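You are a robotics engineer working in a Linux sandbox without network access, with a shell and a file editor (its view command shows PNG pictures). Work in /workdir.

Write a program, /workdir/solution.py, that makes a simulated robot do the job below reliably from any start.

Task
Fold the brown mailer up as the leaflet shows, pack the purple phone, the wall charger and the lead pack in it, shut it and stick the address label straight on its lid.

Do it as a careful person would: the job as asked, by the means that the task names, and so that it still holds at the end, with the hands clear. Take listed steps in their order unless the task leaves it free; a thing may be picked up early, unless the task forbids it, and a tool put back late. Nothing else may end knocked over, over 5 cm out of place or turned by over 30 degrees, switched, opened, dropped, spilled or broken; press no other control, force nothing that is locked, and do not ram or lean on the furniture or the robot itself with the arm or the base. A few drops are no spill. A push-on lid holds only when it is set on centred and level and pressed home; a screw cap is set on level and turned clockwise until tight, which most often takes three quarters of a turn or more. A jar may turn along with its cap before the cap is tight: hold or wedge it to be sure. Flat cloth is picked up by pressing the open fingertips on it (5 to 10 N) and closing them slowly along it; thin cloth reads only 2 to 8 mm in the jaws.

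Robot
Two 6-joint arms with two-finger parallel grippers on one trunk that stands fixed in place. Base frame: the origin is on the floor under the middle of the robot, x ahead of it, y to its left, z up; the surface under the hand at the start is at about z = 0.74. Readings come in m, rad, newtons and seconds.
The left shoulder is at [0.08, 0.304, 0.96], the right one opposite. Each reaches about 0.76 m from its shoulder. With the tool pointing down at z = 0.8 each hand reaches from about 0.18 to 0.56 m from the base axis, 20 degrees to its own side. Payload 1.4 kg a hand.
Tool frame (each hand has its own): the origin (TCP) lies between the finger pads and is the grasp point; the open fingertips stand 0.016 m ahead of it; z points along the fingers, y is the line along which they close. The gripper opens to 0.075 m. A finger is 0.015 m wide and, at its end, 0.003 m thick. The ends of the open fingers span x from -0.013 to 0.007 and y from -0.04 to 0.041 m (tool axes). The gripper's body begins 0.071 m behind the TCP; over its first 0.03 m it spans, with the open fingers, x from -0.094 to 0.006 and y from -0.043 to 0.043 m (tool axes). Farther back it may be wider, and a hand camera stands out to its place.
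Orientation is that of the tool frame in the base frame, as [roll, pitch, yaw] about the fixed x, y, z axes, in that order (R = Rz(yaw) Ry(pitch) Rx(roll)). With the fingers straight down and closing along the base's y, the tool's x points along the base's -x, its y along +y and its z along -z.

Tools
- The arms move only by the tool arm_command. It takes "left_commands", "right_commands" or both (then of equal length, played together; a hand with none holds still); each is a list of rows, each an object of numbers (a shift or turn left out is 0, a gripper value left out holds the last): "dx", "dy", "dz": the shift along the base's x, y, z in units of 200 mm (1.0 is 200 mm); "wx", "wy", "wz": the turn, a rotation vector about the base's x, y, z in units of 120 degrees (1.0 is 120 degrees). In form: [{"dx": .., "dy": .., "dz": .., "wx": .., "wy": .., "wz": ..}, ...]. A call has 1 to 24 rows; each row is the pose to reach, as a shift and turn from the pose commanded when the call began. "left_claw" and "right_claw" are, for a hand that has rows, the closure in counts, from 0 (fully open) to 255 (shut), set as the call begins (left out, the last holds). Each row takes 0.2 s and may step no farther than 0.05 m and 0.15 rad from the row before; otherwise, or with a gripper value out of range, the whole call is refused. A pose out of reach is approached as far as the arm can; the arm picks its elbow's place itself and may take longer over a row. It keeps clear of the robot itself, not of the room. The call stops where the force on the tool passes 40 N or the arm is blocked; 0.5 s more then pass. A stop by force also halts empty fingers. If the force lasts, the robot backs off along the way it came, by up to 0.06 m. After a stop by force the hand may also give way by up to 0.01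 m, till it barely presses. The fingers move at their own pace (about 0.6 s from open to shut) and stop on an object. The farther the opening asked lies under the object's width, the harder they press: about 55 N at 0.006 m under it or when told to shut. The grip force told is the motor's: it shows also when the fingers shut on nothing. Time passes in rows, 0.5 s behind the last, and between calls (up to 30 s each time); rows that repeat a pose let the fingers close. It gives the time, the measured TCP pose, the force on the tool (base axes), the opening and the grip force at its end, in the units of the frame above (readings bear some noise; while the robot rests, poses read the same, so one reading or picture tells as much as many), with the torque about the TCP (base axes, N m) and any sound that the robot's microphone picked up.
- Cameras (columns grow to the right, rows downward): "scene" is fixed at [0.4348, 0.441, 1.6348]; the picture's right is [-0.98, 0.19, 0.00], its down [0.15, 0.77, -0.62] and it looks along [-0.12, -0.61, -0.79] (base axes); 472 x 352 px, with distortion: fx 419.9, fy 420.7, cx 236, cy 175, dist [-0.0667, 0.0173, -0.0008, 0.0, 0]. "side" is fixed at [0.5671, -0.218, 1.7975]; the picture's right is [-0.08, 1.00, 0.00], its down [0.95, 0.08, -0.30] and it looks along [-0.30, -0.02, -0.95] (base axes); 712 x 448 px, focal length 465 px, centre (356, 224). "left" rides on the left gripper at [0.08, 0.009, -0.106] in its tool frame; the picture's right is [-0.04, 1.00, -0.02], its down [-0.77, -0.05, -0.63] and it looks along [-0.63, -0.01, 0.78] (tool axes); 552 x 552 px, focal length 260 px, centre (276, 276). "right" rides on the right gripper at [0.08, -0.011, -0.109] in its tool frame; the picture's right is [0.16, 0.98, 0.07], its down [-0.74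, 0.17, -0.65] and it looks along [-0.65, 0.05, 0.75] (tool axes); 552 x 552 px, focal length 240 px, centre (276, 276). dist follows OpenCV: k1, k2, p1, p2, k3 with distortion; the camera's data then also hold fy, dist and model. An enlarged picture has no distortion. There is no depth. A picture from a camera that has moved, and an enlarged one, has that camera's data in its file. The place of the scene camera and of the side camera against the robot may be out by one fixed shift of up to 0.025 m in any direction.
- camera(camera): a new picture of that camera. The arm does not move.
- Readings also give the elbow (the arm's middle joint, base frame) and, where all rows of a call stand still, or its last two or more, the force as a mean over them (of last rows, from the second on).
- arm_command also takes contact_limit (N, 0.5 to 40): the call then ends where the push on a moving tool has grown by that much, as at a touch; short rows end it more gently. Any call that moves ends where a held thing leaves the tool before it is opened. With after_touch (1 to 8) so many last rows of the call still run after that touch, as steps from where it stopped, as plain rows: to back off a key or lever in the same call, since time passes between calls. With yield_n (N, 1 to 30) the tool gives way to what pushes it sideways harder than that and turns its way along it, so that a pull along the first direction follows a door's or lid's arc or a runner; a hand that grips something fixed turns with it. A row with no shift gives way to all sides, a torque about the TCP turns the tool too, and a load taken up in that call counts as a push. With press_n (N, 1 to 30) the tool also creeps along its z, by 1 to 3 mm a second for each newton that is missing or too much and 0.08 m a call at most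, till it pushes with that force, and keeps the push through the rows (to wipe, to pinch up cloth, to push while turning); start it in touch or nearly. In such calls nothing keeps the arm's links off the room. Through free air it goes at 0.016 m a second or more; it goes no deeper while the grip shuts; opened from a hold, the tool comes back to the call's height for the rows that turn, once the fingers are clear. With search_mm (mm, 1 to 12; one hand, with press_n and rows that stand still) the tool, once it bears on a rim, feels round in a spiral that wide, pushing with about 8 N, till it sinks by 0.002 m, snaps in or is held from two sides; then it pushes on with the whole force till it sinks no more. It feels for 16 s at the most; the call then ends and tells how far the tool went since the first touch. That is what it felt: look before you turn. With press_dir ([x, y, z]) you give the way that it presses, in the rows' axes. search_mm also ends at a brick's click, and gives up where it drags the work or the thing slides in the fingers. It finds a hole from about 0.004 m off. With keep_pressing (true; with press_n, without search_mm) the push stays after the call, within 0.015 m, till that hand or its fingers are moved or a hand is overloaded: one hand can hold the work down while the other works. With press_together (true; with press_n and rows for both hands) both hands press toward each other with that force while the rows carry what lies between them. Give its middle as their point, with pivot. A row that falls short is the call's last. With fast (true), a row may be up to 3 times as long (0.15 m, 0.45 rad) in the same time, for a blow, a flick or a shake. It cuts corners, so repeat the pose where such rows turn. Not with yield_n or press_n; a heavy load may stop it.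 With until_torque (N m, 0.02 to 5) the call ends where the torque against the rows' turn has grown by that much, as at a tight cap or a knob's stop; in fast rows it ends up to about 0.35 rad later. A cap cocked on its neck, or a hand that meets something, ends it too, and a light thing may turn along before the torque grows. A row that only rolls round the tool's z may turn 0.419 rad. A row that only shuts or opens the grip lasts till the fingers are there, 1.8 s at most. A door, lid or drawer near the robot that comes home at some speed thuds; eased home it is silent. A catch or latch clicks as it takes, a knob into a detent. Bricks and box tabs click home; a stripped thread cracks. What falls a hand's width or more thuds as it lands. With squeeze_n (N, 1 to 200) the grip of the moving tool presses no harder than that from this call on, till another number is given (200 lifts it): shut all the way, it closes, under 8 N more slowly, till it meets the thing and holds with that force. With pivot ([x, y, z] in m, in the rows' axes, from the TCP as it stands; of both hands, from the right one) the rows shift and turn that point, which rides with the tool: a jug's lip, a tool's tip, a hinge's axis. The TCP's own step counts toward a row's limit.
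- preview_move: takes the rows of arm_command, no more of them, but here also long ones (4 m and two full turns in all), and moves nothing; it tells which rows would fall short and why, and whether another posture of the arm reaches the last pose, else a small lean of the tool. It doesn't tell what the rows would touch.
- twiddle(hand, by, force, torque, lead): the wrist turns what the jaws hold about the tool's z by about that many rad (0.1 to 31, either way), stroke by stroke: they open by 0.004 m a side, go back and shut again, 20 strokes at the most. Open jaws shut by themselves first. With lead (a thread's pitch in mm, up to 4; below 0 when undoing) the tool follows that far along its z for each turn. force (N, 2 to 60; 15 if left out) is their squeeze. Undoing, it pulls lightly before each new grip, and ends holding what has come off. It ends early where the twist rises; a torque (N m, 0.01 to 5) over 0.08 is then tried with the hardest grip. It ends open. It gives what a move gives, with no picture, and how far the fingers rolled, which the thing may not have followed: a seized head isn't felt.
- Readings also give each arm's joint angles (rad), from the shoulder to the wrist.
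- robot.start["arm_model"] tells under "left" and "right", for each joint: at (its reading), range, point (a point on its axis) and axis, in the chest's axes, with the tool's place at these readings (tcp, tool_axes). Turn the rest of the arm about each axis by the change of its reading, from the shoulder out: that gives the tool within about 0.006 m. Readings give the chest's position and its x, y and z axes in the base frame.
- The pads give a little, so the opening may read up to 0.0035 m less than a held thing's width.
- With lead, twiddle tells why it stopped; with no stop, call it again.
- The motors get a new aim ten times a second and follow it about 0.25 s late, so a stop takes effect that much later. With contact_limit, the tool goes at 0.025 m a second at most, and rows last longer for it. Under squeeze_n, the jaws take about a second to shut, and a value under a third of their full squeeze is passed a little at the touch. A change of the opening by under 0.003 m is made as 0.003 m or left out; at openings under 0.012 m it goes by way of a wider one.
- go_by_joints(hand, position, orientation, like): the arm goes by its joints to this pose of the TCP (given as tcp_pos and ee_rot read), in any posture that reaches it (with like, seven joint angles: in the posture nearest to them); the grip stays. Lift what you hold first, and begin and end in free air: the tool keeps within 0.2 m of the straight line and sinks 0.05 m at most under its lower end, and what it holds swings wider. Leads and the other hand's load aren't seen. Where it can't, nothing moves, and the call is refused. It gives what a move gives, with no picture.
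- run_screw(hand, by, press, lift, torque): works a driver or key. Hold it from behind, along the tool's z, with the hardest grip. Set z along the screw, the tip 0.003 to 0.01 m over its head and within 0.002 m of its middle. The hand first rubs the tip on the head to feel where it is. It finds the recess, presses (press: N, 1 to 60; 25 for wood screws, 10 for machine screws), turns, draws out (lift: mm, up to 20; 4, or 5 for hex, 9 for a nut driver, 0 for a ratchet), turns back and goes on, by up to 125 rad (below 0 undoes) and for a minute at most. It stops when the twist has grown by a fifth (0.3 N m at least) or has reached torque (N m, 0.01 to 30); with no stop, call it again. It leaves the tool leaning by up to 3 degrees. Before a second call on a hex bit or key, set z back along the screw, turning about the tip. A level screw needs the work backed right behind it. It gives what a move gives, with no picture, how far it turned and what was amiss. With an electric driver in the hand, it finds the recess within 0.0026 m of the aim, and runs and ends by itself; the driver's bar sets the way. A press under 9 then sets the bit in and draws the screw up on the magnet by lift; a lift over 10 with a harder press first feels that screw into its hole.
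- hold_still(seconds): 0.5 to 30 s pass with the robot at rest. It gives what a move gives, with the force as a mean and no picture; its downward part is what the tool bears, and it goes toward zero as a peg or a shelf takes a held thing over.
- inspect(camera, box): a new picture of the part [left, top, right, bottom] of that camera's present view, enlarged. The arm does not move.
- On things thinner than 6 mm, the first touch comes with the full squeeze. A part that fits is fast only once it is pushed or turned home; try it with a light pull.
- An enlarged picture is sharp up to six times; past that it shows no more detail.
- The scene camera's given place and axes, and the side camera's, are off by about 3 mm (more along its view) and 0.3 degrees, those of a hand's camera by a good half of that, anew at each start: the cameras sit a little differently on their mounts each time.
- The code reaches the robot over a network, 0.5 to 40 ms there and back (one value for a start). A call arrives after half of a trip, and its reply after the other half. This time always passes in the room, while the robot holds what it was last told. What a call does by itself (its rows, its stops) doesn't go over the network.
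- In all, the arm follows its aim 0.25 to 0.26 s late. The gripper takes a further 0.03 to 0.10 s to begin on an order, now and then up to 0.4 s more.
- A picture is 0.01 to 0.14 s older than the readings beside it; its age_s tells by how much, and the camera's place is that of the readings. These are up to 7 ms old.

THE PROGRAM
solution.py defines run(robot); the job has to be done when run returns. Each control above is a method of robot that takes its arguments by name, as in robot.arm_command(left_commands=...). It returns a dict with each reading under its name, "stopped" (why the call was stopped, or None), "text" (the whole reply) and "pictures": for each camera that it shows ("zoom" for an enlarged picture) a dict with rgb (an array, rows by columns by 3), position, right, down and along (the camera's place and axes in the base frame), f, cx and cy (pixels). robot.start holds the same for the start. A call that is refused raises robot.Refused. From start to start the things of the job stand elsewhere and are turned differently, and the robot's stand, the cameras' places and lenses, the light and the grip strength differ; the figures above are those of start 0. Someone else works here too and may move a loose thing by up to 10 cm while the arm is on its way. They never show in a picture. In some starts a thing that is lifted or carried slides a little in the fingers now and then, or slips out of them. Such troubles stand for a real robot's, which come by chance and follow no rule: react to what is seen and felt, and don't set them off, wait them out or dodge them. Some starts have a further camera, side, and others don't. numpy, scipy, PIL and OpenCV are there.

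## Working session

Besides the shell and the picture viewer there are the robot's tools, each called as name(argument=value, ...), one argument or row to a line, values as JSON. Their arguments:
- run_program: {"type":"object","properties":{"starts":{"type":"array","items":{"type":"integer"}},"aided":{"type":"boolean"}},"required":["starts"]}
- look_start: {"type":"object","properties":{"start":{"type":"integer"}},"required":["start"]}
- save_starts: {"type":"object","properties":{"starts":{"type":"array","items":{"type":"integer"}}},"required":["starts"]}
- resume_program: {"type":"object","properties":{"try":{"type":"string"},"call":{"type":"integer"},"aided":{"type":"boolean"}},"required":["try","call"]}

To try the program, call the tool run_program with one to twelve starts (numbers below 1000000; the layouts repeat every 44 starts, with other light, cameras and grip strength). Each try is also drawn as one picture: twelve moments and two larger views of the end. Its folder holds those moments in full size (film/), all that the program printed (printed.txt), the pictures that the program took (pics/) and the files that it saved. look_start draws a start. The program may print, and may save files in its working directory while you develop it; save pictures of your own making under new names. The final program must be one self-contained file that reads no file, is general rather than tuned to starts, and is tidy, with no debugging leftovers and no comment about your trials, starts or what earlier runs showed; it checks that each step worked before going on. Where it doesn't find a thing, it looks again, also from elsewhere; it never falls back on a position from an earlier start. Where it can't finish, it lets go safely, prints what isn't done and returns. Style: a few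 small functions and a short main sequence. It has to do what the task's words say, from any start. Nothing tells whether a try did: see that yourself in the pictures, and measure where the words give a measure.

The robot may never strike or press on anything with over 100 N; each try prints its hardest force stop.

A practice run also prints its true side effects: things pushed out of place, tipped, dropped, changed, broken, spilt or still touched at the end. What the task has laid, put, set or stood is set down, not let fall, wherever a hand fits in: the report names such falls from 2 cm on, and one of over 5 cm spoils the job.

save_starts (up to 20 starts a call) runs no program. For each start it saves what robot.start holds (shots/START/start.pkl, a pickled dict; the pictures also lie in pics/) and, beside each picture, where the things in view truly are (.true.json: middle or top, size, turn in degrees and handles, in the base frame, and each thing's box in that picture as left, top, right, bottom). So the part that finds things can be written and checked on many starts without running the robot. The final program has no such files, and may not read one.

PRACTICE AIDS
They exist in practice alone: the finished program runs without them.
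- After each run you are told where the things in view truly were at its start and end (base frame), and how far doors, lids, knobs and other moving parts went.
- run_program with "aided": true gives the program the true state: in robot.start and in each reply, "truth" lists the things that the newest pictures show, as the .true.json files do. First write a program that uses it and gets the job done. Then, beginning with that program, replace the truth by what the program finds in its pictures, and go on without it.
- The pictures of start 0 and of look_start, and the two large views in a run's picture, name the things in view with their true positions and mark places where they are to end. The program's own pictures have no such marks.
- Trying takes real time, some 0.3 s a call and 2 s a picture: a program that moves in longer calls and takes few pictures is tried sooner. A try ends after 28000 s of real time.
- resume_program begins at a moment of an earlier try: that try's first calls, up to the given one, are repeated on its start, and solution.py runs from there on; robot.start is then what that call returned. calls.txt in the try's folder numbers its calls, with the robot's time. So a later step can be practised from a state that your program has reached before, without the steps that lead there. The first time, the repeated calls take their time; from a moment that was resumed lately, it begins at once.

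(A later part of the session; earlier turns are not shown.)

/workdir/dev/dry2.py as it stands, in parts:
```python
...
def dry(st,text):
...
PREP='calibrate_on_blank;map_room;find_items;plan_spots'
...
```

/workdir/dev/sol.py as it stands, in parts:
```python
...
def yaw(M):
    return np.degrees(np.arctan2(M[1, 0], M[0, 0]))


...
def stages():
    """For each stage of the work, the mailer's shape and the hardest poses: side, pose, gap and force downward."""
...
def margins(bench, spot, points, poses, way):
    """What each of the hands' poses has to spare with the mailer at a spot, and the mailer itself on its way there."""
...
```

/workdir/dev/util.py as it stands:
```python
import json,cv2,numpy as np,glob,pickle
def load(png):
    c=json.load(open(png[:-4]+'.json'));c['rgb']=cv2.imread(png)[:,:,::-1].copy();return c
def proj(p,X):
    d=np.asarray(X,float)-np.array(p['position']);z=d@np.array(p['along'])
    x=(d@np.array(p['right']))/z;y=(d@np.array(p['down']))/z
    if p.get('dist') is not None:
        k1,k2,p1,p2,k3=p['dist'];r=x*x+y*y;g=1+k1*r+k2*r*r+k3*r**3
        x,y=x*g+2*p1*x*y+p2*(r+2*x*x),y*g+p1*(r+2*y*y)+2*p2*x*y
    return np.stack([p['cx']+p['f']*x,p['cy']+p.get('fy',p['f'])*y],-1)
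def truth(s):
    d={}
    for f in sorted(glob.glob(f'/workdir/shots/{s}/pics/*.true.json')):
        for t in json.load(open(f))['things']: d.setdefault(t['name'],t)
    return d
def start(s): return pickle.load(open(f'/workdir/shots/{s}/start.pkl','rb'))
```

```bash
cd /workdir && cat src/91_walls.py src/92_lid.py
```

```text
# ---------------------------------------------------------------- front and back wall

def lift_front_edge(bench, tilt):
    """Wedges the front wall between the fingertips, crease to edge, and rolls it up off the table."""
    arm = bench.right
    bench.stand_by(bench.left)
    bench.approach({arm: edge_grip(40)}, 75)
    start = bench.box.angle("front")
    bench.work({arm: [edge_grip(8, tilt)]})
    bench.work({arm: [edge_grip(2, tilt), (edge_grip(0, tilt), down(15))]}, speed=20)
    first, last = (64, 60.7) if start < 4 else [58 * cos(start)] * 2
    for gap in sorted({64, first}, reverse=True):
        bench.grip(gap, arm)
    bench.work({arm: [(edge_grip(-1, tilt + 3), down(15))]}, speed=25, settle=0)
    bench.work({arm: [(edge_grip(-1, a), down(15)) for a in (9, 20, 30, 43)]}, speed=40, settle=14, gap=last)
    bench.grip(75, arm)
    bench.work({arm: [(edge_grip(-1, 30), down(8)), (edge_grip(-1, 15), down(8)), edge_grip(2), edge_grip(40)]})
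    bench.measure(front=start + 15)


def crease_front_wall(bench):
    """Pushes the lifted wall upright while the left hand pins the base, then folds it far over, for it springs back."""
    left, arm = bench.arms
    bench.approach({arm: edge_grip(65), left: dab(-1, -55, 0, 50)}, 70)
    start = bench.box.angle("front")
    bench.grip(1, left)
    bench.work({left: [dab(-1, -55, 0, 10), (dab(-1, -55, 0, 3), down(9))]}, speed=50)
    bench.work({arm: [shift(z=40) @ edge_push(start, 70, 12), edge_push(start, 70, 12)]})
    bench.work({arm: [(edge_push(angle, 70), 2 * Y_AXIS) for angle in np.linspace(start, 85, 6)]}, speed=30)
    for gap in (50, 30, 14, 0):
        bench.work({arm: [shift(z=4) @ edge_push(88, gap)]}, settle=0, gap=gap)
    bench.work({left: [dab(-1, -55, 0, 10), dab(-1, -75, 0, 70)]})
    bench.stand_by(left)
    bench.measure(front=90)
    require(bench.box.angle("front") > 60, "the front wall did not come up")
    steer(bench, "front crease", arm)
    bench.work({arm: [(front_twist(a), down(7)) for a in (105, 125, 145)]})
    flattened = shift(z=-3) @ turned_like(front_twist(145), front_twist(163))
    bench.work({arm: [(flattened, down(9))]}, settle=2, gap=7)
    bench.move({arm: [(arm.goal, arm.force * UP)]}, settle=16)
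    bench.work({arm: [(front_twist(145), down(6))]})
    bench.grip(0, arm)
    bench.work({arm: [(front_twist(125), down(4)), (front_twist(110), down(4)), front_twist(90)]})
    bench.release(arm)
    bench.measure(front=86)


def raise_front_wall(bench):
    for tilt in (-1.2, -1.2, -2, -0.6, -1.6, -0.2, -2.7, -1.2, -1.2):
        if bench.box.angle("front") < 28:
            bring_blank(bench)
            lift_front_edge(bench, tilt)
    require(bench.box.angle("front") > 20, "the front wall could not be lifted")
    if bench.box.angle("front") < 70:
        crease_front_wall(bench)
    require(bench.box.angle("front") >= 70, "the front wall does not stand")


def steer(bench, spot, *arms):
    """Slides the mailer to a spot with the hands that hold it."""
    for _ in range(2):
        if apart(bench.box.pose, bench.spots[spot]) > 12:
            motion = bench.spots[spot] @ inv(bench.box.pose)
            bench.move({arm: [shift(z=3) @ arm.goal, shift(z=3) @ motion @ arm.goal, (motion @ arm.goal, down(1.2))]
                        for arm in arms}, 50, settle=2)
            bench.box.pose = bench.spots[spot]
            bench.measure()


def retrieve(bench, spot):
    """Brings back a mailer that has got out of place, by its front wall and with whichever hand reaches that best."""
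    def merit(way):
        poses = [shift(z=z) @ between(bench.box.pose, bench.spots[spot], t) for t, z in ((0, 45), (0, 0), (0.5, 0), (1, 0))]
        return min(bench.ease(way[0], pose @ way[1], 40) for pose in poses)

    grips = [fold("front", bench.box.angle("front")) @ pinch(x, -100, toward, camera)
             for x, toward, camera in product((-30, 30), (-50, -70, -90, -110, -130), (-90, 90))]
    arm, grip = max(product(bench.arms, grips), key=merit)
    bench.stand_by(**ASIDE)
    bench.approach({arm: shift(z=45) @ grip}, 40)
    bench.work({arm: [grip]})
    bench.grip_card(arm)
    steer(bench, spot, arm)
    bench.release(arm)
    bench.stand_by(arm)


def hold(bench, side, spot):
    """One hand pinches the front wall, takes the mailer to a spot and keeps it down there."""
    arm = bench.arm(side)
    if bench.holder is not arm:
        if bench.holder:
            bench.release(bench.holder)
        wall = front_hold(side, bench.box.angle("front"))
        if min(bench.ease(arm, bench.box.pose @ pose, 40) for pose in (above(wall), wall)) < -2:
            retrieve(bench, spot)
        bench.approach({arm: above(wall)}, 40)
        bench.work({arm: [wall]})
        bench.grip_card(arm)
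        bench.holder = arm
    elif apart(bench.box.pose, bench.spots[spot]) < 12:
        return
    bench.box.pose = bench.spots[spot]
    bench.work({arm: [front_hold(side)]}, speed=50, settle=2)
    bench.work({arm: [(front_hold(side), down(12))]})
    bench.measure(front=87)
    require(apart(bench.box.pose, bench.spots[spot]) < 45, "the mailer did not come along with the hand")


def lift_back_wall(bench):
    """Tips the blank up by its front wall, so that the left hand can take the back wall by its ear."""
    left, right = bench.arms
    hold(bench, 1, "back lift")
    held = inv(bench.box.pose) @ right.goal
    ear = tipped(13) @ ear_hold(-1, 0, 20, -8)
    bench.go(left, bench.box.pose @ ear @ back(60), 60)
    bench.work({right: [tipped(4) @ held, tipped(13) @ held]})
    bench.work({left: [ear]})
    bench.grip_card(left)
    stops = ((10, 30, 25, 5), (5, 60, 18, 22), (0, 90, 0, 30))
    bench.work({right: [tipped(stop[0]) @ held for stop in stops],
                left: [(tipped(stop[0]) @ ear_hold(-1, *stop[1:]), down(4)) for stop in stops]}, speed=70)
    bench.measure(back=(88, 0))
    require(bench.box.angle("back") > 60, "the back wall did not come up")
    steer(bench, "back crease", left, right)
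    bench.release(right)
    bench.stand_by(right)


def take_back_ear(bench, side):
    arm, wall = bench.arm(side), bench.box.angle("back")
    ear = turned_like(ear_hold(side, wall + 6, 0, 34), ear_hold(side, wall, bench.box.angle("back_ear", side), 34))
    bench.approach({arm: above(ear)}, 50)
    bench.work({arm: [ear]})
    bench.grip_card(arm)


def raise_back_wall(bench):
    left = bench.left
    if bench.box.angle("back") >= 72 or bench.box.angle("back_ear", -1) > 45:
        return
    if bench.box.angle("back") < 35:
        lift_back_wall(bench)
    else:
        take_back_ear(bench, -1)
        steer(bench, "back crease", left)
    bench.work({left: [(ear_hold(-1, *stop), down(8)) for stop in ((110, -5), (135, -18), (153, -30))]}, settle=18)
    bench.work({left: [(ear_hold(-1, 135, -20), down(7)), (ear_hold(-1, 110, -15), down(4)), ear_hold(-1, 86, -12)]})
    bench.measure(-1, back=85, back_ear=-12, wing=-10)
    steer(bench, "back crease", left)
    bench.release(left)
    bench.measure()
    require(bench.box.angle("back") >= 72, "the back wall does not stand")


# ---------------------------------------------------------------- ears and side walls

# The fingers' gap, place, lean and force downward, step by step.
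ROLLING = [(50, (72, 2, 46), 0, 2), (50, (73, 5, 31), 0, 2.5), (35, (78, 5, 28), -3, 1.5), (27, (81, 5, 26), -5, 1),
           (17, (86, 2, 26), -5, 0)]
ROCKING = [(11, (88, 2, 27), -3, 0), (6.6, (89, 2, 28), -1, 0), (6.6, (89, 2, 28), -7, 2.5),
           (12.4, (89, 2, 28), -13, 2.5), (17, (88, 2, 27), -3, 1)]


def fold_ear(bench, side, panel):
    arm = bench.arm(side)
    there, away = ear_sweep(side, 1 if panel == "back_ear" else -1)
    for _ in range(3):
        if bench.box.angle(panel, side) >= 73:
            return
        bench.go(arm, bench.box.pose @ there[0], 1)
        bench.work({arm: there}, settle=18)
        bench.work({arm: away})
        bench.measure(side, **{panel: 85})
    require(bench.box.angle(panel, side) >= 73, f"a {arm.name} ear does not stay in")


def lean_lid_back(bench):
    """Gets the lid's wings out of the side wall's way."""
    if bench.box.angle("back") + bench.box.angle("lid") > 80:
        bench.go(bench.right, bench.box.pose @ lid_push(30), 1)
        bench.work({bench.right: [lid_push(angle) for angle in (0, -20, -38)]}, settle=8)
        bench.work({bench.right: [lid_push(10)]})
        bench.measure(lid=-17)


def lift_side_flap(bench, side, pivot):
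    """Tilts the mailer to get the fingers under its side flap, stands that up and bends its upper half inward."""
    arm, holder = bench.arm(side), bench.holder
    held = inv(bench.box.pose) @ holder.goal
    bench.go(arm, bench.box.pose @ flap_entry(side)[0], 1)
    bench.work({holder: [turn(Y_AXIS, -7.5 * side, (-pivot * side, 0, 0)) @ held]})
    bench.work({arm: flap_entry(side)})
    bench.work({holder: [(fold("front", -5) @ held, down(12))]})
    bench.work({arm: [under_flap(side, 28, 9, 5, 52), under_flap(side, 50, 7, 5, 35)]})
    bench.work({arm: [under_flap(side, 68, 6, 2, 28, 66), under_flap(side, 88, 8, 2, 25, 66)]}, speed=120, gap=66)
    bench.work({holder: [(fold("front", 4) @ held, down(12))],
                arm: [(under_flap(side, 90, *stop, 66), down(force))
                      for force, stop in enumerate([(14, 2, 22), (28, 1, 15), (38, 0, 8)])]})
    bench.work({holder: [(fold("front", 1) @ held, down(7))]})
    bench.measure(side, outer=(90, 0), top=(50, 0), inner=(20, 0))


def catch_side_wall(bench, side):
    """Stands up a side wall that has sprung open after it was rolled."""
    def behind(angle, off=0):
        return roller(side, apply(fold("outer", angle), (140, -5, -off)), np.clip(105 - angle, 20, 55), -56)

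    arm, start = bench.arm(side), bench.box.angle("outer", side)
    bench.go(arm, bench.box.pose @ shift(30 * side, 0, 35) @ behind(start, 14), 56)
    bench.work({arm: [behind(start, 14)]})
    bench.work({arm: [(behind(angle), -2 * side * X_AXIS) for angle in np.linspace(start, 90, 5)]}, speed=40)
    bench.measure(side, outer=(88, start))


def raise_side_wall(bench, side, pivot):
    name = bench.arm(side).name
    hold(bench, -side, name + " ears")
    if side > 0:
        lean_lid_back(bench)
    fold_ear(bench, side, "back_ear")
    fold_ear(bench, side, "front_ear")
    hold(bench, -side, name + " flap")
    if bench.box.roll(side) > 75:
        catch_side_wall(bench, side)
    else:
        lift_side_flap(bench, side, pivot)
    require(bench.box.angle("outer", side) > 70, f"the {name} side wall did not come up")


def hold_back_wall_upright(bench):
    """If the back wall leans out, its ear is in the left inner wall's way; if it leans in, its corner is."""
    right, twist = bench.right, 89.5
    steer(bench, "left roll", *bench.arms)
    bench.release(right)
    take_back_ear(bench, 1)
    for _ in range(4):
        upright = turned_like(ear_hold(1, twist, 0, 34), ear_hold(1, 87, 0, 34))
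        bench.work({right: [(upright, down(5))]}, speed=30, settle=3)
        bench.measure(back=87)
        if 84.5 < bench.box.angle("back") < 89:
            break
        twist += np.clip(0.7 * (87 - bench.box.angle("back")), -5, 5)


def roll_in(bench, side, stops):
    """Brings the inner wall down to the outer one, nips both and rocks them, which sinks the tabs into their slots."""
    arm = bench.arm(side)
    for gap, point, lean, force in stops + ROCKING:
        bench.work({arm: [(roller(side, point, lean, 0, 41), down(force))]}, speed=30, settle=3, gap=gap)
    bench.release(arm, retreat=0)
    bench.work({arm: [roller(side, (88, 0, 90), 0)]})
    bench.measure(side, outer=(90, 50), top=(90, 50), inner=(90, 55))
    require(bench.box.angle("outer", side) > 80, f"the {arm.name} side wall does not stay rolled in")


def rock_again(bench, side):
    """For a side wall that is rolled, but whose tabs stand beside their slots."""
    hold(bench, -side, bench.arm(side).name + " flap")
    bench.go(bench.arm(side), bench.box.pose @ roller(side, (88, 0, 90), 0), 30)
    roll_in(bench, side, [(30, (88, 2, 28), 0, 0)])


def click_in(bench, side):
    """Presses on the rolled wall till its tabs click into the base."""
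    arm = bench.arm(side)
    for y, force in ((-10, 8), (0, 11), (-25, 11), (-10, 13)):
        if bench.clicks < 2:
            bench.go(arm, bench.box.pose @ wall_press(side, y, 90), 1)
            bench.work({arm: [wall_press(side, y, 70)]}, settle=3)
            bench.work({arm: [(wall_press(side, y, 64), down(force))]}, speed=20, settle=2)
            bench.work({arm: [wall_press(side, y, 90)]})
    require(bench.clicks, f"the {arm.name} side wall did not click in")
    bench.box.latched.append(side)
    bench.clicks = 0


def fold_left_side(bench):
    if -1 in bench.box.latched:
        return
    if bench.box.is_rolled(-1):
        rock_again(bench, -1)
    else:
        raise_side_wall(bench, -1, 219)
        hold_back_wall_upright(bench)
        roll_in(bench, -1, ROLLING)
    click_in(bench, -1)
    bench.release(bench.right)


def fold_right_side(bench):
    if 1 in bench.box.latched:
        return
    if bench.box.is_rolled(1):
        rock_again(bench, 1)
    else:
        raise_side_wall(bench, 1, 92)
        roll_in(bench, 1, ROLLING)
    click_in(bench, 1)
    bench.stand_by(bench.right)


def place_for_packing(bench):
    if bench.holder or apart(bench.box.pose, bench.spots["packing"]) > 40:
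        hold(bench, -1, "packing")
        bench.release(bench.left)


# ---------------------------------------------------------------- the lid

def both(bench, pose, *stops):
    """The same route, mirrored, for both hands."""
    return {arm: [pose(arm.side, *stop) for stop in stops] for arm in bench.arms}


def close_gently(bench, *arms):
    """Shuts fingers on a flap bit by bit, so that the packed things are not shaken."""
    for gap in (30, 20, 13, 6):
        bench.grip(gap, *arms, settle=0)
    bench.grip_card(*arms)


def twist_wings(bench):
    """Pinches both wings, takes the mailer to its last spot by them, and folds them half way."""
    box = bench.box
    ends = {arm: wing_hold(arm.side, box.lid(), max(box.angle("wing", arm.side), 22)) for arm in bench.arms}
    holds = {arm: turned_like(ends[arm], wing_hold(arm.side, box.lid(), box.angle("wing", arm.side))) for arm in bench.arms}
    bench.approach({arm: pose @ back(50) for arm, pose in holds.items()}, 55)
    bench.work({arm: [holds[arm], ends[arm]] for arm in bench.arms}, speed=50)
    close_gently(bench, *bench.arms)
    box.pose = bench.spots["lid"]
    bench.work(both(bench, wing_hold, (-20, 22), (-20, 45), (-20, 65), (-20, 89)), settle=12)
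    bench.work(both(bench, wing_hold, (-18, 70), (-18, 50)))
    bench.release(*bench.arms, retreat=40)
    bench.measure(lid=-18, wing=47)


def squeeze_wings(bench):
    """Pushes both wings inward and squeezes them nearly onto the lid, so that they spring back square."""
    bench.approach({arm: wing_fork(arm.side, -17, 165, 60, -55, 56) for arm in bench.arms}, 56)
    bench.work(both(bench, wing_fork, (-17, 145, 22, -76, 56)))
    for gap, force, stops in ((56, 1.3, [(-17, 120, 22, -76), (-15, 100, 30, -76), (-14, 80, 36, -70)]),
                              (56, 1.6, [(-14, 77, 36, -35), (-12, 74, 35, -8)]), (34, 1.6, [(-12, 65, 31, -6)]),
                              (26, 1, [(-12, 57, 24, -5)]), (13, 0, [(-12, 52, 14, -5)])):
        bench.work({arm: [(wing_fork(arm.side, *stop, gap), -arm.side * force * X_AXIS) for stop in stops]
                    for arm in bench.arms}, speed=40, settle=2 if force else 15, gap=gap)
    bench.work(both(bench, wing_fork, (-12, 60, 32, -5, 45)), speed=60, gap=45)
    bench.work(both(bench, wing_fork, (-12, 72, 60, -5, 75), (-12, 125, 58, -10, 75)), speed=60, gap=75)
    bench.measure(wing=87)


def fold_wings(bench):
    def least():
        return min(bench.box.angle("wing", side) for side in (1, -1))

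    for _ in range(4):
        if bench.box.angle("lid") > 60 or least() >= 86:
            return
        (twist_wings if least() < 38 else squeeze_wings)(bench)
    require(least() >= 83, "the lid's wings do not stay folded")


def fold_tuck(bench):
    """Creases the tuck flap, and by it brings the lid forward."""
    arm, box = bench.right, bench.box
    if box.angle("lid") > 0 and box.angle("tuck") > 40:
        return
    bent = tuck_hold(box.lid(), max(box.angle("tuck"), 8 - box.lid()))
    flap = turned_like(bent, tuck_hold(box.lid(), box.angle("tuck")))
    bench.approach({bench.left: backstop(85, -150, 75), arm: flap @ back(50)}, 55)
    bench.work({arm: [flap, bent]}, speed=50)
    close_gently(bench, arm)
    bench.work({arm: [(tuck_hold(-24, 65), down(3)), (tuck_hold(-30, 105), down(3))]}, settle=10)
    bench.work({arm: [(tuck_hold(*stop), down(3)) for stop in ((-15, 80), (5, 58), (25, 50))]}, settle=10)
    bench.work({arm: [tuck_hold(10, 55)]})
    bench.release(arm, retreat=45)
    bench.measure(lid=10, tuck=55)
    require(box.angle("lid") > 0 and box.angle("tuck") > 40, "the tuck flap is not folded")


def tuck_in(bench):
    """Steers the tuck flap in behind the front wall while the left hand backs the mailer."""
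    left, right = bench.arms
    start = bench.box.lid() + 4
    corner = tuck_fork(start, 64)
    bench.go(left, bench.box.pose @ backstop(85, -130, 75), 1)
    bench.approach({right: corner @ back(35)}, 42)
    bench.work({right: [corner, (tuck_fork(max(start, 25), 70), down(1.5)), (tuck_fork(42, 80), down(1.5))]}, speed=40)
    bench.measure(lid=42, tuck=75)
    bench.work({left: [backstop(80), backstop(63)]})
    for lid, tuck, force, weight in ((48, 100, 1, 0), (54, 116, 1.5, 0), (69, 114, 1.5, 1.5)):
        bench.work({left: [(backstop(61), -force * Y_AXIS)], right: [(tuck_fork(lid, tuck), force * Y_AXIS + down(weight))]},
                   speed=30, settle=2)
    bench.work({left: [backstop(63)], right: [(tuck_fork(72, 100, 14), down(1.5))]}, speed=30, settle=12)
    bench.work({left: [backstop(80), backstop(85, -90, 75)],
                right: [shift(z=z) @ tuck_fork(72, 100, 16) for z in (20, 70)]})
    bench.measure(lid=(72, 40), tuck=(100, 62))


def shut_lid(bench):
    box, right = bench.box, bench.right
    for force in (3, 3, 6, 6, 8):
        if box.lid() < 57 or box.lid() + box.angle("tuck") < 155:
            tuck_in(bench)
        elif box.lid() < 86:
            bench.approach({right: dab(1, 0, -35, 135)}, 1)
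            bench.work({right: [dab(1, 0, -40, 85), (dab(1, 0, -40, 63), down(force))]}, speed=40, settle=3)
            bench.work({right: [dab(1, 0, -40, 135)]})
            bench.measure(lid=(90, 55), tuck=(90, 55))
    require(box.lid() >= 84, "the lid is not shut")


# ---------------------------------------------------------------- the label

def spot_label(bench, about, size):
    """The score and pose of the label in new pictures, given about where it should be."""
    return find_label(bench.cameras.views(block(about, size, size, 0)), about, size)


def take_label(bench):
    """Pinches the label's overhanging end and lifts it off the feeder; returns how the hand is turned against it."""
    def route(way):
        return [bench.label @ label_hold(*way, y, z) for y, z in ((-45, 15), (-25, 2), (0, 3), (3, 10), (0, 50), (-15, 90))]

    arm, card = bench.right, cKDTree(bench.box.points())
    ways = [(*way, elevation) for elevation in (35, 45)
            for way in ((0, 0), (20, 0), (-20, 0), (20, 180), (40, 0), (40, 180), (-40, 0), (52, 0), (52, 180))]
    for _ in range(3):
        way = max(ways, key=lambda way: min(8, *(bench.ease(arm, pose, 28, things=card) for pose in route(way))))
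        bench.go(arm, route(way)[0], 28)
        score, label = spot_label(bench, bench.label, 200)
        if score > 0.3 and apart(bench.label, label, 40 * (score > 0.7)) < 12:
            break
        map_room(bench)
    else:
        raise Trouble("the label is not on the feeder")
    bench.label = label if score > 0.7 else bench.label
    stops = route(way)
    bench.move({arm: stops[1:3]}, speed=40, settle=2)
    bench.move({arm: [stops[3]]}, speed=20, gap=17)
    for gap in (13, 6, 0):
        bench.grip(gap, arm, settle=1)
    arm.load, arm.source = np.insert(block(inv(label_hold(*way[:2], 0)), 50, 75, 0, step=25), 3, 8, 1), stops[2]
    bench.move({arm: stops[4:]}, speed=40)
    return way[:2]


def label_slip(bench, way):
    """How the label has shifted in the fingers, in its own axes; it droops a little there."""
    expected = bench.right.pose @ inv(label_hold(*way, 0)) @ turn(X_AXIS, -5, (0, -20, 0))
    for stance in (ASIDE, {}):
        bench.stand_by(bench.left, **stance)
        score, seen = spot_label(bench, expected, 170)
        if score > 0.55:
            return inv(expected) @ seen
    require(spot_label(bench, bench.label, 200)[0] < 0.5, "the label stayed on the feeder")
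    return np.eye(4)


def lay_label(bench, way):
    """The right hand lowers the label onto the lid, far end first, and lets go once the left one has dabbed it down."""
    left, right = bench.arms
    stops = [label_hold(*way, *stop) for stop in ((32, 15, 74), (32, 15, 39), (30, 6, 24), (30, 1, 10))]
    bench.approach({right: LABEL_PLACE @ stops[0]}, None)
    slip = label_slip(bench, way)
    place = LABEL_PLACE @ inv(slip) if apart(slip, np.eye(4), 70) > 8 else LABEL_PLACE
    bench.labelled, right.load, right.source = True, NO_LOAD, None
    bench.work({right: [place @ stop for stop in stops]}, speed=40)
    bench.go(left, bench.box.pose @ dab(-1, 10, 25, 100), 1)
    bench.work({left: [dab(-1, 30, 25, 72), (dab(-1, 30, 25, 63), down(5))]}, speed=40, settle=4)
    bench.grip(12, right)
    clear = shift(0, -31, 4) @ place @ stops[-1]
    bench.work({right: [clear]}, speed=30)
    bench.work({right: [shift(90, 0, 46) @ clear], left: [dab(-1, 30, 25, 80)]})


def stick_label(bench):
    if not bench.labelled:
        bench.stand_by(bench.left, **ASIDE)
        lay_label(bench, take_label(bench))
    bench.stand_by(bench.right)
    bench.approach({bench.left: dab(-1, 30, 10, 90)}, 1)
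    for x, y in ((30, -5), (15, -30), (45, -30), (45, 30), (15, 30)):
        bench.work({bench.left: [dab(-1, x, y, 80), (dab(-1, x, y, 63), down(4))]}, speed=50, settle=2)
        bench.work({bench.left: [dab(-1, x, y, 80)]}, settle=0)
    bench.stand_by(**ASIDE)
    bench.measure()
    score, label = spot_label(bench, bench.box.pose @ LABEL_PLACE, 220)
    require(score > 0.4 and apart(bench.box.pose @ LABEL_PLACE, label, 100) < 25, "the label is not straight on the lid")
```

```bash
cd /workdir && sleep 500; cat /tmp/dry_all.txt; cat sum last
```

```text
1 sLLL  
0 RLRsRRRR  
2 RRrLsssRRRR  
3 RRLsRRRR  
4 RsLLLR  
6 LLsRRLR  
5 LsLsLLL  
7 LLrrRsRLRR  
8 LsLRLL  
9 LLsrLRLL  
11 LsLRLL  
10 sLLLRLL BEAMl hold17 9 
12 RRLssLRRRR BEAMr carry15 14 
13 LLsRLRRL  
15 LLsLRLL  
14 RLRsRRR  
16 LsLLLLL  
17 LLsLLL ITEMl raise_back10 -1; ITEMl raise_back13 -1 
18 LLLssss  !the hands cannot slide the blank @slide_along15
19 LsLLLL  
20 LLsrLLLR  
22 sLLLLL ITEMl lift_back_11 -1; ITEMl steer5 -0; ITEMl raise_back13 1; ITEMl raise_back10 2 
21 LRLsRRRRR  
23 RLrLsRRRRR  
24 LRsRLRRL  
25 Lss  !there is no room to put the phone aside @relocate11
26 LsLRRLL  
27 RLRsRRRR  
28 LLRsRRRRR  
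29 LLsrRLRR  
31 RLLss  !the hands cannot slide the blank @slide_along15
#!/bin/bash
/workdir/last | sed -E 's/(raise_fron|raise_back|fold_left_|fold_right|place_for_|fold_wings|fold_tuck|shut_lid|stick_labe)#/\1~/g; s/raise_fron~/F/g; s/raise_back~/B/g; s/fold_left_~/L/g; s/fold_right~/R/g; s/place_for_~/p/g; s/fold_wings~/W/g; s/fold_tuck~/T/g; s/shut_lid~/S/g; s/stick_labe~/lab/g' | awk '{k=$0; gsub(/[0-9]+/,"",k); if(/^##/)delete c; if(c[k]++<2 || /^##|^END/)print}' | cut -c1-200
#!/bin/bash
# usage: ./last            summary of the newest run(s);  ./last START FROM TO [runno]  all lines of calls FROM..TO
n=$(ls -d /workdir/runs/* | tail -1 | sed 's/_start.*//'); [ -n "$4" ] && n=/workdir/runs/$4
if [ -z "$1" ]; then for d in ${n}_*; do echo "## ${d##*/}: $(grep '^==' $d/log.txt | awk '{printf "%s%s ",substr($3,1,10),$2}' | sed 's/calibrate_.*plan_spots/prep/')"; grep -vE '^(#|==|cal|resumed)|left the tool|stops so far|heard: click|^MOVED' $d/log.txt | sed -E "s, \(the readings are.*,,; s,out of reach. approached as far as the arm can: row [0-9]+ ,,; s,TROUBLE in,T,; s,Trouble: ,," | grep -vE "^  . (reach|stopped)" | cut -c1-150; grep CHEAT $d/log.txt|cut -c1-150; done
else awk -v a=$2 -v b=$3 '/^#/{c=substr($1,2)+0} c>=a&&c<=b' ${n}_start$1*/log.txt | grep -v ' moved [pwl]' | sed -E 's,^(#[0-9]+) [a-z_]*/,\1 ,; s/ +/ /g; s/; the commanded pose.*//' | cut -c1-170; fi
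```

```bash
cd /workdir && sleep 45; tail -n +32 /tmp/dry_all.txt; diff -r old/src_118 src | grep -v '^---' | cut -c1-170; cat dev/lay2.py | head -40
```

```text
32 RLsrLRLL  
30 LsLLLLL FIXr fold_ear7 -3 
33 sLLLLL  
34 LLLLLL  
diff -r old/src_118/3_cameras.py src/3_cameras.py
32,33c32,34
<         """Takes the camera's tint out, and notes the mat's colour if that is known."""
<         self.tones, self.mat = np.log(self.rgb) - np.float32(tint), mat
>         """Takes the camera's tint out of all but burnt-out pixels, and notes the mat's colour if that is known."""
>         glare = np.clip((self.rgb.min(2, keepdims=True) - 235) / 20, 0, 1)
>         self.tones, self.mat = (np.log(self.rgb) - np.float32(tint)) * (1 - glare) + 0.5 * glare, mat
64,65c65,70
<         free = sample(self.sight, self.project(points) / 4) > norm(points - self.eye, axis=-1)
<         return free & (np.abs(points[..., :2]) > BEAM[:2]).any(-1)
>         rays = self.eye - points
>         free = sample(self.sight, self.project(points) / 4) > norm(rays, axis=-1)
>         for height in (790, 850):
>             share = np.clip((height - points[..., 2:]) / np.maximum(rays[..., 2:], 1), 0, 1)
>             free &= (np.abs(points + share * rays)[..., :2] > BEAM[:2]).any(-1)
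>         return free
diff -r old/src_118/5_survey.py src/5_survey.py
36,37c36,37
<     """How much each cell has a colour, in the views that see it."""
<     seen = [view.sees(cells) for view in views]
>     """How much each cell has a colour, in the views that see it; steep views count more."""
>     weights = [view.sees(cells) * unit(view.eye - cells)[..., 2] ** 2 for view in views]
39c39
<     return np.float32(np.sum(np.multiply(seen, shown), 0) / np.maximum(np.sum(seen, 0), 1))
>     return np.float32(np.sum(np.multiply(weights, shown), 0) / np.maximum(np.sum(weights, 0), 0.02))
83a84,87
>     def evidence(points, power):
>         return np.mean([np.minimum(from_above(views, kind, points - 6 * UP), from_above(views, kind, points + 6 * UP)) ** power
>                         for kind in (colour, *more)], 0)
> 
86,88c90,93
<     evidence = np.mean([np.minimum(from_above(views, kind, cells - 6 * UP), from_above(views, kind, cells + 6 * UP))
<                         for kind in (colour, *more)], 0)
<     return match(cells, evidence, shape, surroundings(shape, 2, 12), range(0, 180, 3), allowed)
>     pattern = shape, surroundings(shape, 2, 12), range(0, 180, 3)
>     score, pose = match(cells, evidence(cells, 1), *pattern, allowed)
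>     near = cells_about(shift(*pose[:3, 3]), 200, 200, 2)
>     return score, match(near, evidence(near, 3), *pattern, norm(near - pose[:3, 3], axis=2) < 22)[1]
diff -r old/src_118/6_bench.py src/6_bench.py
29c29
<     def ease(self, arm, pose, gap=0, newtons=0, things=None):
>     def ease(self, arm, pose, gap=0, newtons=0, things=None, berth=20):
36c36
<         free = np.minimum((things or self.fixtures).query(centres)[0] - 5, off_body(aimed) - 20)
>         free = np.minimum((things or self.fixtures).query(centres)[0] - 5, off_body(aimed) - berth)
diff -r old/src_118/90_things.py src/90_things.py
12c12
<     return min(bench.ease(arm, rise @ pose, 75, 0, things) for rise in (HOVER, np.eye(4)))
>     return min(bench.ease(arm, rise @ pose, 75, 0, things, 32) for rise in (HOVER, np.eye(4)))
15,23c15,21
< def grasps(bench, name, leans):
<     """The roomier ways to take a thing: the arm, its lean, and the thing's pose once the fingers have squared it."""
<     ways, things = [], cKDTree(bench.standing())
<     for lean, arm in product(leans, bench.arms):
<         poses = [(bench.items[name] @ turn(UP, angle + skew), abs(skew)) for skew, angle in product((0, 18, -18), (0, 180))]
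<         rooms = np.array([room_at(bench, arm, pose @ grasp(lean), things) for pose, _ in poses])
<         merits = np.where(rooms > 2, np.minimum(rooms, AMPLE) - [skew / 4 for _, skew in poses], -np.inf)
<         ways.append((merits.max(), arm, lean, poses[merits.argmax()][0]))
<     return [way for merit, *way in ways if merit > max(other[0] for other in ways) - 5]
> def grasps(bench, name, leans, skews=(0,)):
>     """The roomier ways to take a thing: the arm, its lean, and the thing's pose as the fingers are set for it."""
>     things = cKDTree(bench.standing())
>     ways = [(arm, lean, bench.items[name] @ turn(UP, angle + skew))
>             for lean, arm, skew, angle in product(leans, bench.arms, skews, (0, 180))]
>     rooms = [min(room_at(bench, arm, pose @ grasp(lean), things), AMPLE) for arm, lean, pose in ways]
>     return [way for way, room in zip(ways, rooms) if room > max(2, max(rooms) - 5)]
47c45
<             bench.grip(0, arm, settle=7, squeeze_n=9)
>             bench.grip(0, arm, settle=7, squeeze_n=9 if name == "lead pack" else 18)
102c100,101
<     costs = np.maximum(np.abs(reach - 330), 70) / 10 + room.mean(1) / 6 - np.minimum(room.min(1), 28)
>     strain = np.maximum(np.abs(reach - 330), 70) + np.maximum(260 - places[:, 0, 3], 0)
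>     costs = strain / 10 + room.mean(1) / 6 - np.minimum(room.min(1), 28)
142c141,142
<     ways, things = grasps(bench, name, ANY_LEAN), cKDTree(bench.standing())
>     things = cKDTree(bench.standing())
>     ways = grasps(bench, name, ANY_LEAN) or grasps(bench, name, ANY_LEAN, (14, -14))
diff -r old/src_118/91_walls.py src/91_walls.py
254c254
<     require(bench.box.is_rolled(side), f"the {arm.name} side wall does not stay rolled in")
>     require(bench.box.angle("outer", side) > 80, f"the {arm.name} side wall does not stay rolled in")
from sol import *
import util,pickle,sys
M=pickle.load(open('/workdir/dev/mats.pkl','rb'))
TN={'phone':('purple phone',90),'lead pack':('lead pack',0),'charger':('wall charger',0)}
def layout(st):
    T=util.truth(st);P=lambda n,d=0:shift(*np.array(T[n]['centre'])*1e3)@turn(UP,T[n]['yaw']+d)
    return dict(box=shift(z=-.8)@P('brown mailer'),mat=M[st%44],label=P('address label'),items={n:P(*a) for n,a in TN.items()},T=T)
K=.19;SZ=(150,235)
def canvas():return np.full(SZ+(3,),255,np.uint8)
def px(p):return np.int32(np.c_[(560-p[:,1])*K,(900-p[:,0])*K]*16)
def poly(im,p,c):cv2.fillPoly(im,[px(p)],c,cv2.LINE_AA,4)
def rect(P,a,b):return apply(P,np.array([(-1,-1,0),(1,-1,0),(1,1,0),(-1,1,0)])*(a/2,b/2,0))
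def drawbox(im,box,c=(120,170,210)):
    for p,s in PARTS:
        o=np.array(OUTLINES[p]);o=np.vstack([o,o[::-1]*(-1,1)]) if p in SPINE else o
        poly(im,apply(box.frame(p,s),np.insert(o,2,0,1)),c)
COL={'phone':(200,0,160),'lead pack':(0,160,0),'charger':(0,0,255)}
def draw(st,box=None,items=None,pts=np.zeros((0,3))):
    l=layout(st);im=canvas();poly(im,rect(l['mat'],*MAT),(225,235,225));[cv2.circle(im,tuple(p),20,(170,200,255),-1,8,4) for p in px(pts)];drawbox(im,box or Mailer(l['box']))
    poly(im,rect(l['label']@shift(0,41),120,118),(60,60,60));poly(im,rect(l['label'],60,85),(200,200,200))
    for n,t in l['T'].items():
        if 'leaf' in n or 'stand' in n:poly(im,rect(shift(*np.array(t['centre'])*1e3)@turn(UP,t['yaw']),*np.maximum(np.array(t['size'][:2])*1e3,10)),(255,100,0))
    for n,P in(items or l['items']).items():poly(im,rect(P,*ITEMS[n][1:3]),COL[n])
    for y in(300,-300):cv2.circle(im,tuple(px(np.array([[60,y]]))[0]),int(520*K*16),(0,0,0),1,cv2.LINE_AA,4)
    cv2.circle(im,tuple(px(np.array([[385,0]]))[0]),32,(0,0,0),-1,cv2.LINE_AA,4)
    cv2.putText(im,str(st),(2,14),0,.5,(0,0,0));im[-1]=0;im[:,-1]=0;return im
def sheet(ims,n=7):
    ims=ims+[canvas()]*(-len(ims)%n);cv2.imwrite('/tmp/m.png',np.vstack([np.hstack(ims[i:i+n]) for i in range(0,len(ims),n)]))
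if __name__=='__main__':sheet([draw(s) for s in range(44)]);print([n for n in layout(0)['T'] if 'mailer' not in n])
```

```bash
cd /workdir && LC_ALL=C; cat old/src_118/[0-9]*.py > dev/sol.py; time ./py dev/dry2.py "PREP;bring_blank" 18 25 31 21; ./build;  time ./py dev/dry2.py "PREP;bring_blank" 18 25 31 21; ./py -c "
import cv2;im=cv2.imread('/tmp/m.png')[:,:720];cv2.imwrite('/tmp/m.png',cv2.resize(im,None,fx=1.8,fy=1.8))"
```

```text
25 RssLL  
18 LLLssss  !the hands cannot slide the blank @slide_along15
31 RLLss  !the hands cannot slide the blank @slide_along15
21 LRLsR BEAMr carry15 15 
25 Lss  !there is no room to put the phone aside @relocate11
18 LLLssss  !the hands cannot slide the blank @slide_along15
31 RLLss  !the hands cannot slide the blank @slide_along15
21 LRLsR  
real	1m5.276s
user	1m45.182s
sys	0m0.139s

real	0m58.663s
user	1m36.439s
sys	0m0.149s
```

View /tmp/m.png

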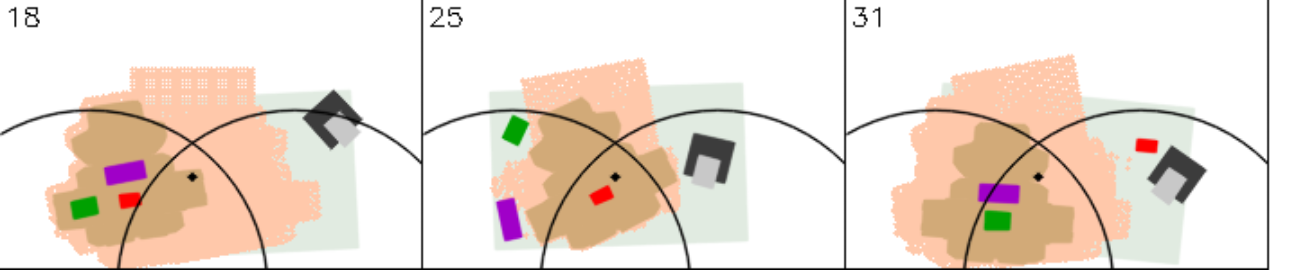

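```bash
cd /workdir && cat > /tmp/t1.py <<'E'
import sys;sys.path.insert(0,'/workdir/dev')
from dry2 import *
import dry2
st=int(sys.argv[1])
o=sol.slide_route
def sr(b,goal):
    r=o(b,goal)
    f=lambda P:(*np.int32(P[:2,3]).tolist(),int(yaw(P)))
    here,there=(min(margins(b,p,*stages()["front lift"],[])) for p in (b.box.pose,goal))
    print(st,'box',f(b.box.pose),'goal',f(goal),len(r),'margins %.0f %.0f'%(here,there),{n:f(P) for n,P in b.items.items()});return r
sol.slide_route=sr
b=dry(st,PREP+';bring_blank')
print({n:(*np.int32(P[:2,3]).tolist(),int(yaw(P))) for n,P in b.spots.items()})
E
for s in 18 31; do ./py /tmp/t1.py $s > /tmp/o$s 2>&1 & done; wait; cat /tmp/o18 /tmp/o31; ./py /tmp/t1.py 25
```

```text
18 box (302, -148, -85) goal (340, 200, -79) 15 margins -24 15 {'phone': (491, 89, -30), 'lead pack': (525, 219, 142), 'charger': (359, 212, -43)}
18 box (278, -22, -85) goal (340, 200, -79) 11 margins -33 15 {'charger': (278, -22, 93), 'phone': (358, -16, 93), 'lead pack': (269, 112, 93)}
18 box (255, 103, -85) goal (340, 200, -79) 7 margins -43 15 {'charger': (255, 103, 93), 'phone': (335, 109, 93), 'lead pack': (246, 238, 93)}
18 box (295, 163, -79) goal (340, 200, -79) 3 margins -21 15 {'charger': (295, 163, 99), 'phone': (374, 177, 99), 'lead pack': (272, 296, 99)}
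18 box (317, 181, -79) goal (340, 200, -79) 2 margins -5 15 {'charger': (317, 181, 99), 'phone': (396, 195, 99), 'lead pack': (294, 314, 99)}
18 LLLssss  !the hands cannot slide the blank @slide_along15
{'front lift': (340, 200, -79), 'front crease': (280, 180, -84), 'back lift': (290, 80, -84), 'back crease': (340, 40, -79), 'left ears': (360, 20, -84), 'left flap': (370, 0, -89), 'left roll': (380, 0, -89), 'right ears': (380, 0, -89), 'right flap': (380, 0, -89), 'packing': (380, 0, -89), 'lid': (400, 0, -89)}
31 box (271, -42, -92) goal (340, 200, -79) 12 margins -45 13 {'phone': (556, 194, 121), 'lead pack': (537, 104, 143), 'charger': (422, 211, -120)}
31 box (259, 86, -92) goal (340, 200, -79) 8 margins -51 13 {'charger': (477, -316, 83), 'lead pack': (259, 86, 86), 'phone': (338, 82, 86)}
31 box (256, 119, -92) goal (340, 200, -79) 7 margins -51 13 {'charger': (477, -316, 83), 'lead pack': (256, 119, 86), 'phone': (335, 115, 86)}
31 RLLss  !the hands cannot slide the blank @slide_along15
{'front lift': (340, 200, -79), 'front crease': (280, 200, -84), 'back lift': (280, 100, -84), 'back crease': (330, 40, -79), 'left ears': (360, 20, -84), 'left flap': (370, 0, -89), 'left roll': (380, 0, -89), 'right ears': (380, 0, -89), 'right flap': (390, 20, -74), 'packing': (390, 20, -79), 'lid': (390, 20, -84)}
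25 box (416, 70, 98) goal (330, 40, -64) 14 margins -187 16 {'phone': (259, 310, -168), 'lead pack': (522, 292, 154), 'charger': (274, 222, -38)}
25 box (396, 0, 23) goal (330, 40, -64) 8 margins -214 16 {'phone': (259, 310, -168), 'lead pack': (522, 292, 154), 'charger': (396, 0, 23)}
25 Lss  !there is no room to put the phone aside @relocate11
{'front lift': (330, 40, -64), 'front crease': (320, 40, -84), 'back lift': (330, 40, -84), 'back crease': (350, 40, -79), 'left ears': (370, 40, -84), 'left flap': (380, 40, -84), 'left roll': (390, 100, -84), 'right ears': (390, 100, -84), 'right flap': (400, 140, -69), 'packing': (380, 40, -79), 'lid': (400, 20, -84)}
```

```bash
cd /workdir && ls -d runs/* | grep -E "start(326|106|62|75|333|317|318|310|338)" | tail -20; for d in $(ls -d runs/* | grep -E "start(326|75|333)" | tail -5); do echo $d; grep -E '^(==|END)' $d/log.txt | cut -c1-150 | tail -3; grep -E 'slide_al' $d/log.txt | grep -i meas | cut -c1-120| head -8; done; cat dev/harness.py | head -120
```

```text
runs/095_start75
runs/104_start106
runs/105_start106
runs/106_start317
runs/107_start310
runs/107_start317
runs/107_start318
runs/107_start326
runs/107_start333
runs/107_start338
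runs/108_start338
runs/109_start317
runs/110_start338
runs/111_start338
runs/112_start317
runs/113_start338
runs/114_start338
runs/115_start317
runs/116_start317
runs/117_start338
runs/095_start75
== #531 raise_back_wall t704 [363 -1 -88] 
END t797 phone 232 164 7 80 | pack -237 257 7 -100 | charg -295 -103 7 81 | label 378 -35 75 -38 | 83 81 -0 0 -1 88 -0 83 -0 -1 1 26 1 38 1 51
== #609 JOBS t797 [364 -2 -87] 
runs/107_start326
== #844 stick_label t1227 [369 5 -93] 
END t1227 phone 1 -12 8 86 | pack 1 -7 24 1 | charg -8 -7 40 175 | label 30 9 62 9 | 89 91 91 89 90 90 90 90 96 98 90 90 89 88 91 91
== #844 JOBS t1227 [369 5 -93] 
runs/107_start333
== #788 stick_label t1158 [378 5 -87] 
END t1158 phone 1 -5 9 91 | pack -5 -5 24 180 | charg -9 -4 40 178 | label 31 2 62 0 | 89 91 91 89 90 90 90 90 95 90 90 90 89 87 90 93
== #788 JOBS t1158 [378 5 -87] 
# dev harness: logging against the truth, state saving for resumes
import sys,os,re,pickle,glob,time,copy,traceback
import numpy as np,sol
from sol import *
np.set_printoptions(precision=1,suppress=True,linewidth=220)
TN={'front':'front wall','back':'back wall','lid':'lid','tuck':'tuck flap','wing':'%s lid wing','outer':'%s outer wall','top':'%s wall top','inner':'%s inner wall','front_ear':'%s front ear','back_ear':'%s back ear'}
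AB={'front':'F','back':'B','lid':'L','tuck':'T','wing':'w','outer':'o','top':'t','inner':'i','front_ear':'fe','back_ear':'be'}
NAMES=[None]+['brown mailer '+TN[p].replace('%s','right' if s>0 else 'left') for p,s in PARTS[1:]]
SHORT=[None]+[('' if p in SPINE else 'r' if s>0 else 'l')+AB[p] for p,s in PARTS[1:]]
class G:sights=[];peek=();cheat=True;calls=0;pics=0;truth={};stamp={};shown=np.zeros(len(PARTS));W=np.zeros(3);t=0;key=None;bench=None;verbose=True;looks=[];states={}
def tpose(n='brown mailer'):
    t=G.truth.get(n);return None if t is None else shift(*np.array(t['centre'])*1e3+G.W)@turn(UP,t['yaw'])
def tangles():return np.array([0]+[G.truth.get(n,{}).get('now',0) for n in NAMES[1:]],float)
def fmt(v):return ' '.join(f'{x:.0f}' for x in v)
def tstate():
    a=tangles();m=G.truth.get('brown mailer')
    if not m:return ''
    o=f"[{fmt(tpose()[:2,3])} {m['yaw']:.0f}"+(f" t{m['tilt']}" if m.get('tilt',0)>1 else '')+'] '
    for i in range(1,len(a)):
        if abs(a[i]-G.shown[i])>2.5:o+=f'{SHORT[i]}={a[i]:.0f} ';G.shown[i]=a[i]
    return o
def where():
    f=[f for f in traceback.extract_stack() if f.filename.endswith('sol.py') and f.lineno>STEP0];return '.'.join(x.name[:9] for x in f[-2:-1])+(f"/{f[-1].name[:10]}{f[-1].lineno-getattr(getattr(sol,f[-1].name,None),'__code__',tpose.__code__).co_firstlineno}" if f else '')
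STEP0=sol.locate_blank.__code__.co_firstlineno
def key(r):return (r['t'],*r['left_tcp_pos'],*r['right_tcp_pos'])
class Robot:
    def __init__(s,r):s.r=r;s.start=r.start;s.Refused=r.Refused;s.note(r.start)
    def note(s,r):
        for t in r.get('truth',[]):
            o=G.truth.get(t['name'])
            if o and 'mailer' not in t['name'] and norm(np.subtract(o['centre'],t['centre']))>(.0015 if 'label' in t['name'] else .006) and not re.search('carry|label|rake',where()):print('MOVED',G.calls,t['name'],fmt(np.subtract(t['centre'],o['centre'])*1e3)) if 'label' in t['name'] else print(f"#{G.calls} moved",t['name'],fmt(np.array(t['centre'])*1e3+G.W))
        for t in r.get('truth',[]):G.truth[t['name']]=t;G.stamp[t['name']]=G.calls
        if 't' in r:G.t=r['t'];G.key=key(r);G.moved=G.calls
    def __getattr__(s,k):
        def f(**o):
            G.calls+=1;r=getattr(s.r,k)(**o);s.note(r)
            for p in r.get('pictures',{}).values():p['n']=G.pics;G.pics+=1
            if k not in('inspect','camera'):
                for l in r['text'].split('\n'):
                    if not re.match(r'(stops so far|t:|left_|right_|chest|(left|right) joints allow)',l):print('  !',re.sub(r'.*arm can: ','reach: ',l)[:130])
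            return r
        return f
def wrap(owner,name):
    def deco(g):
        f=getattr(owner,name);setattr(owner,name,lambda *a,**k:g(f,*a,**k))
    return deco
@wrap(View,'__init__')
def _(f,self,picture,pose,tint,balls):
    f(self,picture,pose,tint,balls);self.args=({k:v for k,v in picture.items() if k!='rgb'},pose,tint,balls)
def peek(b):
    # dev only: an extra picture to refresh the truth
    if G.peek and b.box and any(p in where() for p in G.peek):b.cameras.look(b.cameras.fixed[-1],b.box.points())
@wrap(Rig,'play')
def _(f,self,paths,*a,**k):
    arms=list(paths)
    try:f(self,paths,*a,**k)
    finally:
        if self.mat is not None and 'label' not in where():
            for x,p in paths.items():
                m=min((self.fixtures.query(c)[0]-r).min() for q,_ in p for c,r in[x.balls(q,x.gap)])
                if m<8:print(f'NEAR {G.calls} {where()} {m:.0f}')
        peek(self);old=G.__dict__.get('line');s=tstate();free=any(x.name=='swing' for x in traceback.extract_stack());G.line=s.split(']')[0]+'] '
        if G.verbose and self.box and not(free and s==old):
            print(f"#{G.calls} {where()}{' go' if free else ''} {s[len(old):] if old and s.startswith(old) else s}"+''.join(f"|{a.name[0]} g{a.gap:.0f}/{a.squeeze:.0f} f{fmt(self.box.pose[:3,:3].T@a.force)} p{fmt(apply(inv(self.box.pose if tpose() is None else tpose()),a.pose[:3,3]))}" for a in arms).replace('-0 ','0 '))
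def keep(kind,views,**o):
    G.looks.append(dict(kind=kind,views=[v.args for v in views],truth=copy.deepcopy(G.truth),fresh={n for n,c in G.stamp.items() if c>G.calls-len(views)},W=G.W,call=G.calls,where=where(),**o));pickle.dump(G.looks,open('looks.pkl','wb'))
def boxerr(box,fresh):
    if 'brown mailer' not in G.truth:return f'[{fmt(box.pose[:2,3])} {yaw(box.pose):.0f}] {fmt(box.angles[1:])}'
    T=tpose();e=box.angles-tangles()
    return (f"e{fmt(box.pose[:2,3]-T[:2,3])} {(yaw(box.pose)-yaw(T)+180)%360-180:.0f} " if 'brown mailer' in fresh else '')+' '.join(f'{SHORT[i]}{e[i]:+.0f}' for i in range(1,len(e)) if abs(e[i])>4 and NAMES[i] in fresh)
if hasattr(Mailer,'track'):
  @wrap(Mailer,'track')
  def _(f,self,views,*a):
    keep('track',views,box=(self.pose,self.angles.copy()),args=a);t=time.process_time();r=f(self,views,*a)
    print(f"#{G.calls} {where()} LOOK{len(G.looks)-1} {tstate()}: {boxerr(self,G.looks[-1]['fresh'])} q{r:.2f} ~"+' '.join(f'{SHORT[i]}{self.angles[i]:.0f}' for i in range(1,len(PARTS)) if NAMES[i] not in G.looks[-1]['fresh'] and abs(self.angles[i]-G.shown[i])>4),end='')
    fresh=G.looks[-1]['fresh']
    if G.cheat and 'brown mailer' in fresh:
        T=shift(*tpose()[:2,3],a[0])@turn(UP,yaw(tpose()));A=np.where([n in fresh for n in NAMES],tangles(),self.angles)
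        if apart(T,self.pose)>8 or r<.3:self.pose=T;r=1;print(' CHEAT',end='')
        self.angles=np.where(np.abs(A-self.angles)>5,A,self.angles)
    print();return r
@wrap(Bench,'overview')
def _(f,self,**k):
    v=f(self,**k);keep('overview',v,table=self.table,box=self.box and (self.box.pose,self.box.angles));return v
ITN={'phone':('purple phone',90),'lead pack':('lead pack',0),'charger':('wall charger',0),'label':('address label',0)}
def iterr(n,P):
    T=tpose(ITN[n][0])
    return fmt([*P[:2,3],yaw(P)]) if T is None else 'e'+fmt([*apply(inv(P),T[:3,3])[:2],(yaw(P)-yaw(T)-ITN[n][1]+90)%180-90])
@wrap(sol,'find_item')
def _(f,views,name,*a):
    s,P=f(views,name,*a);keep('item',views,name=name,pose=P);print(f"#{G.calls} ITEM{len(G.looks)-1} {name[:5]} {s:.2f} {iterr(name,P)}");return s,P
@wrap(sol,"find_label")
def _(f,views,*a):
    s,P=f(views,*a);keep('label',views,pose=P);print(f"#{G.calls} LABEL{len(G.looks)-1} {s:.2f} {iterr('label',P)}");return s,P
@wrap(sol,'calibrate')
def _(f,cameras,sightings,blank):
    B,e=f(cameras,sightings,blank);G.W=np.zeros(3);T=tpose()
    if T is not None:G.W=B[:3,3]+(0,0,.8)-T[:3,3]
    print('cal',len(e),f'{np.median(e):.1f} {e.max():.1f} W',G.W);return B,e
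def save(bench,name):
    r=bench.robot;bench.robot=None;G.states[G.key]=(name,G.moved,G.W,copy.deepcopy(G.truth),pickle.dumps(bench));bench.robot=r;pickle.dump(G.states,open('state.pkl','wb'))
def load(data,robot):
    b=pickle.loads(data);b.robot=robot
    return b
def begin(robot):
    sys.stdout=open('log.txt','w',buffering=1);now=robot.start;robot=Robot(robot)
    if now['t']==0:
        if re.search(r'start2\d\d$',os.getcwd()):now['pictures'].pop('side',0)
        b=Bench(robot)
        for p in b.cameras.first.values():p['rgb']=np.zeros(p['rgb'].shape[:2]+(0,))
        return b
    st=re.search(r'start(\d+)',os.getcwd()).group(1);far=lambda k:np.abs(np.subtract(k,key(now)))@[1,*[300]*6];best=9e9
    for f in sorted(glob.glob(f'/workdir/runs/*_start{st}/looks.pkl')+glob.glob(f'/workdir/runs/*_start{st}/new'))[::-1]:
        f=os.path.dirname(f)+'/state.pkl'
        if not os.path.exists(f):continue
        d=pickle.load(open(f,'rb'));k=min(d,key=far);best=min(best,far(k))
        if far(k)<4:
            name,G.calls,G.W,tr,data=d[k];G.moved=G.calls;G.truth={**tr,**G.truth};print('resumed',f.split('/')[-2],name,G.calls,round(far(k),2));b=load(data,robot);b.take(now);return b
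    raise SystemExit(f'NO STATE {best}')
PREP='calibrate_on_blank;map_room;find_items;plan_spots'
```

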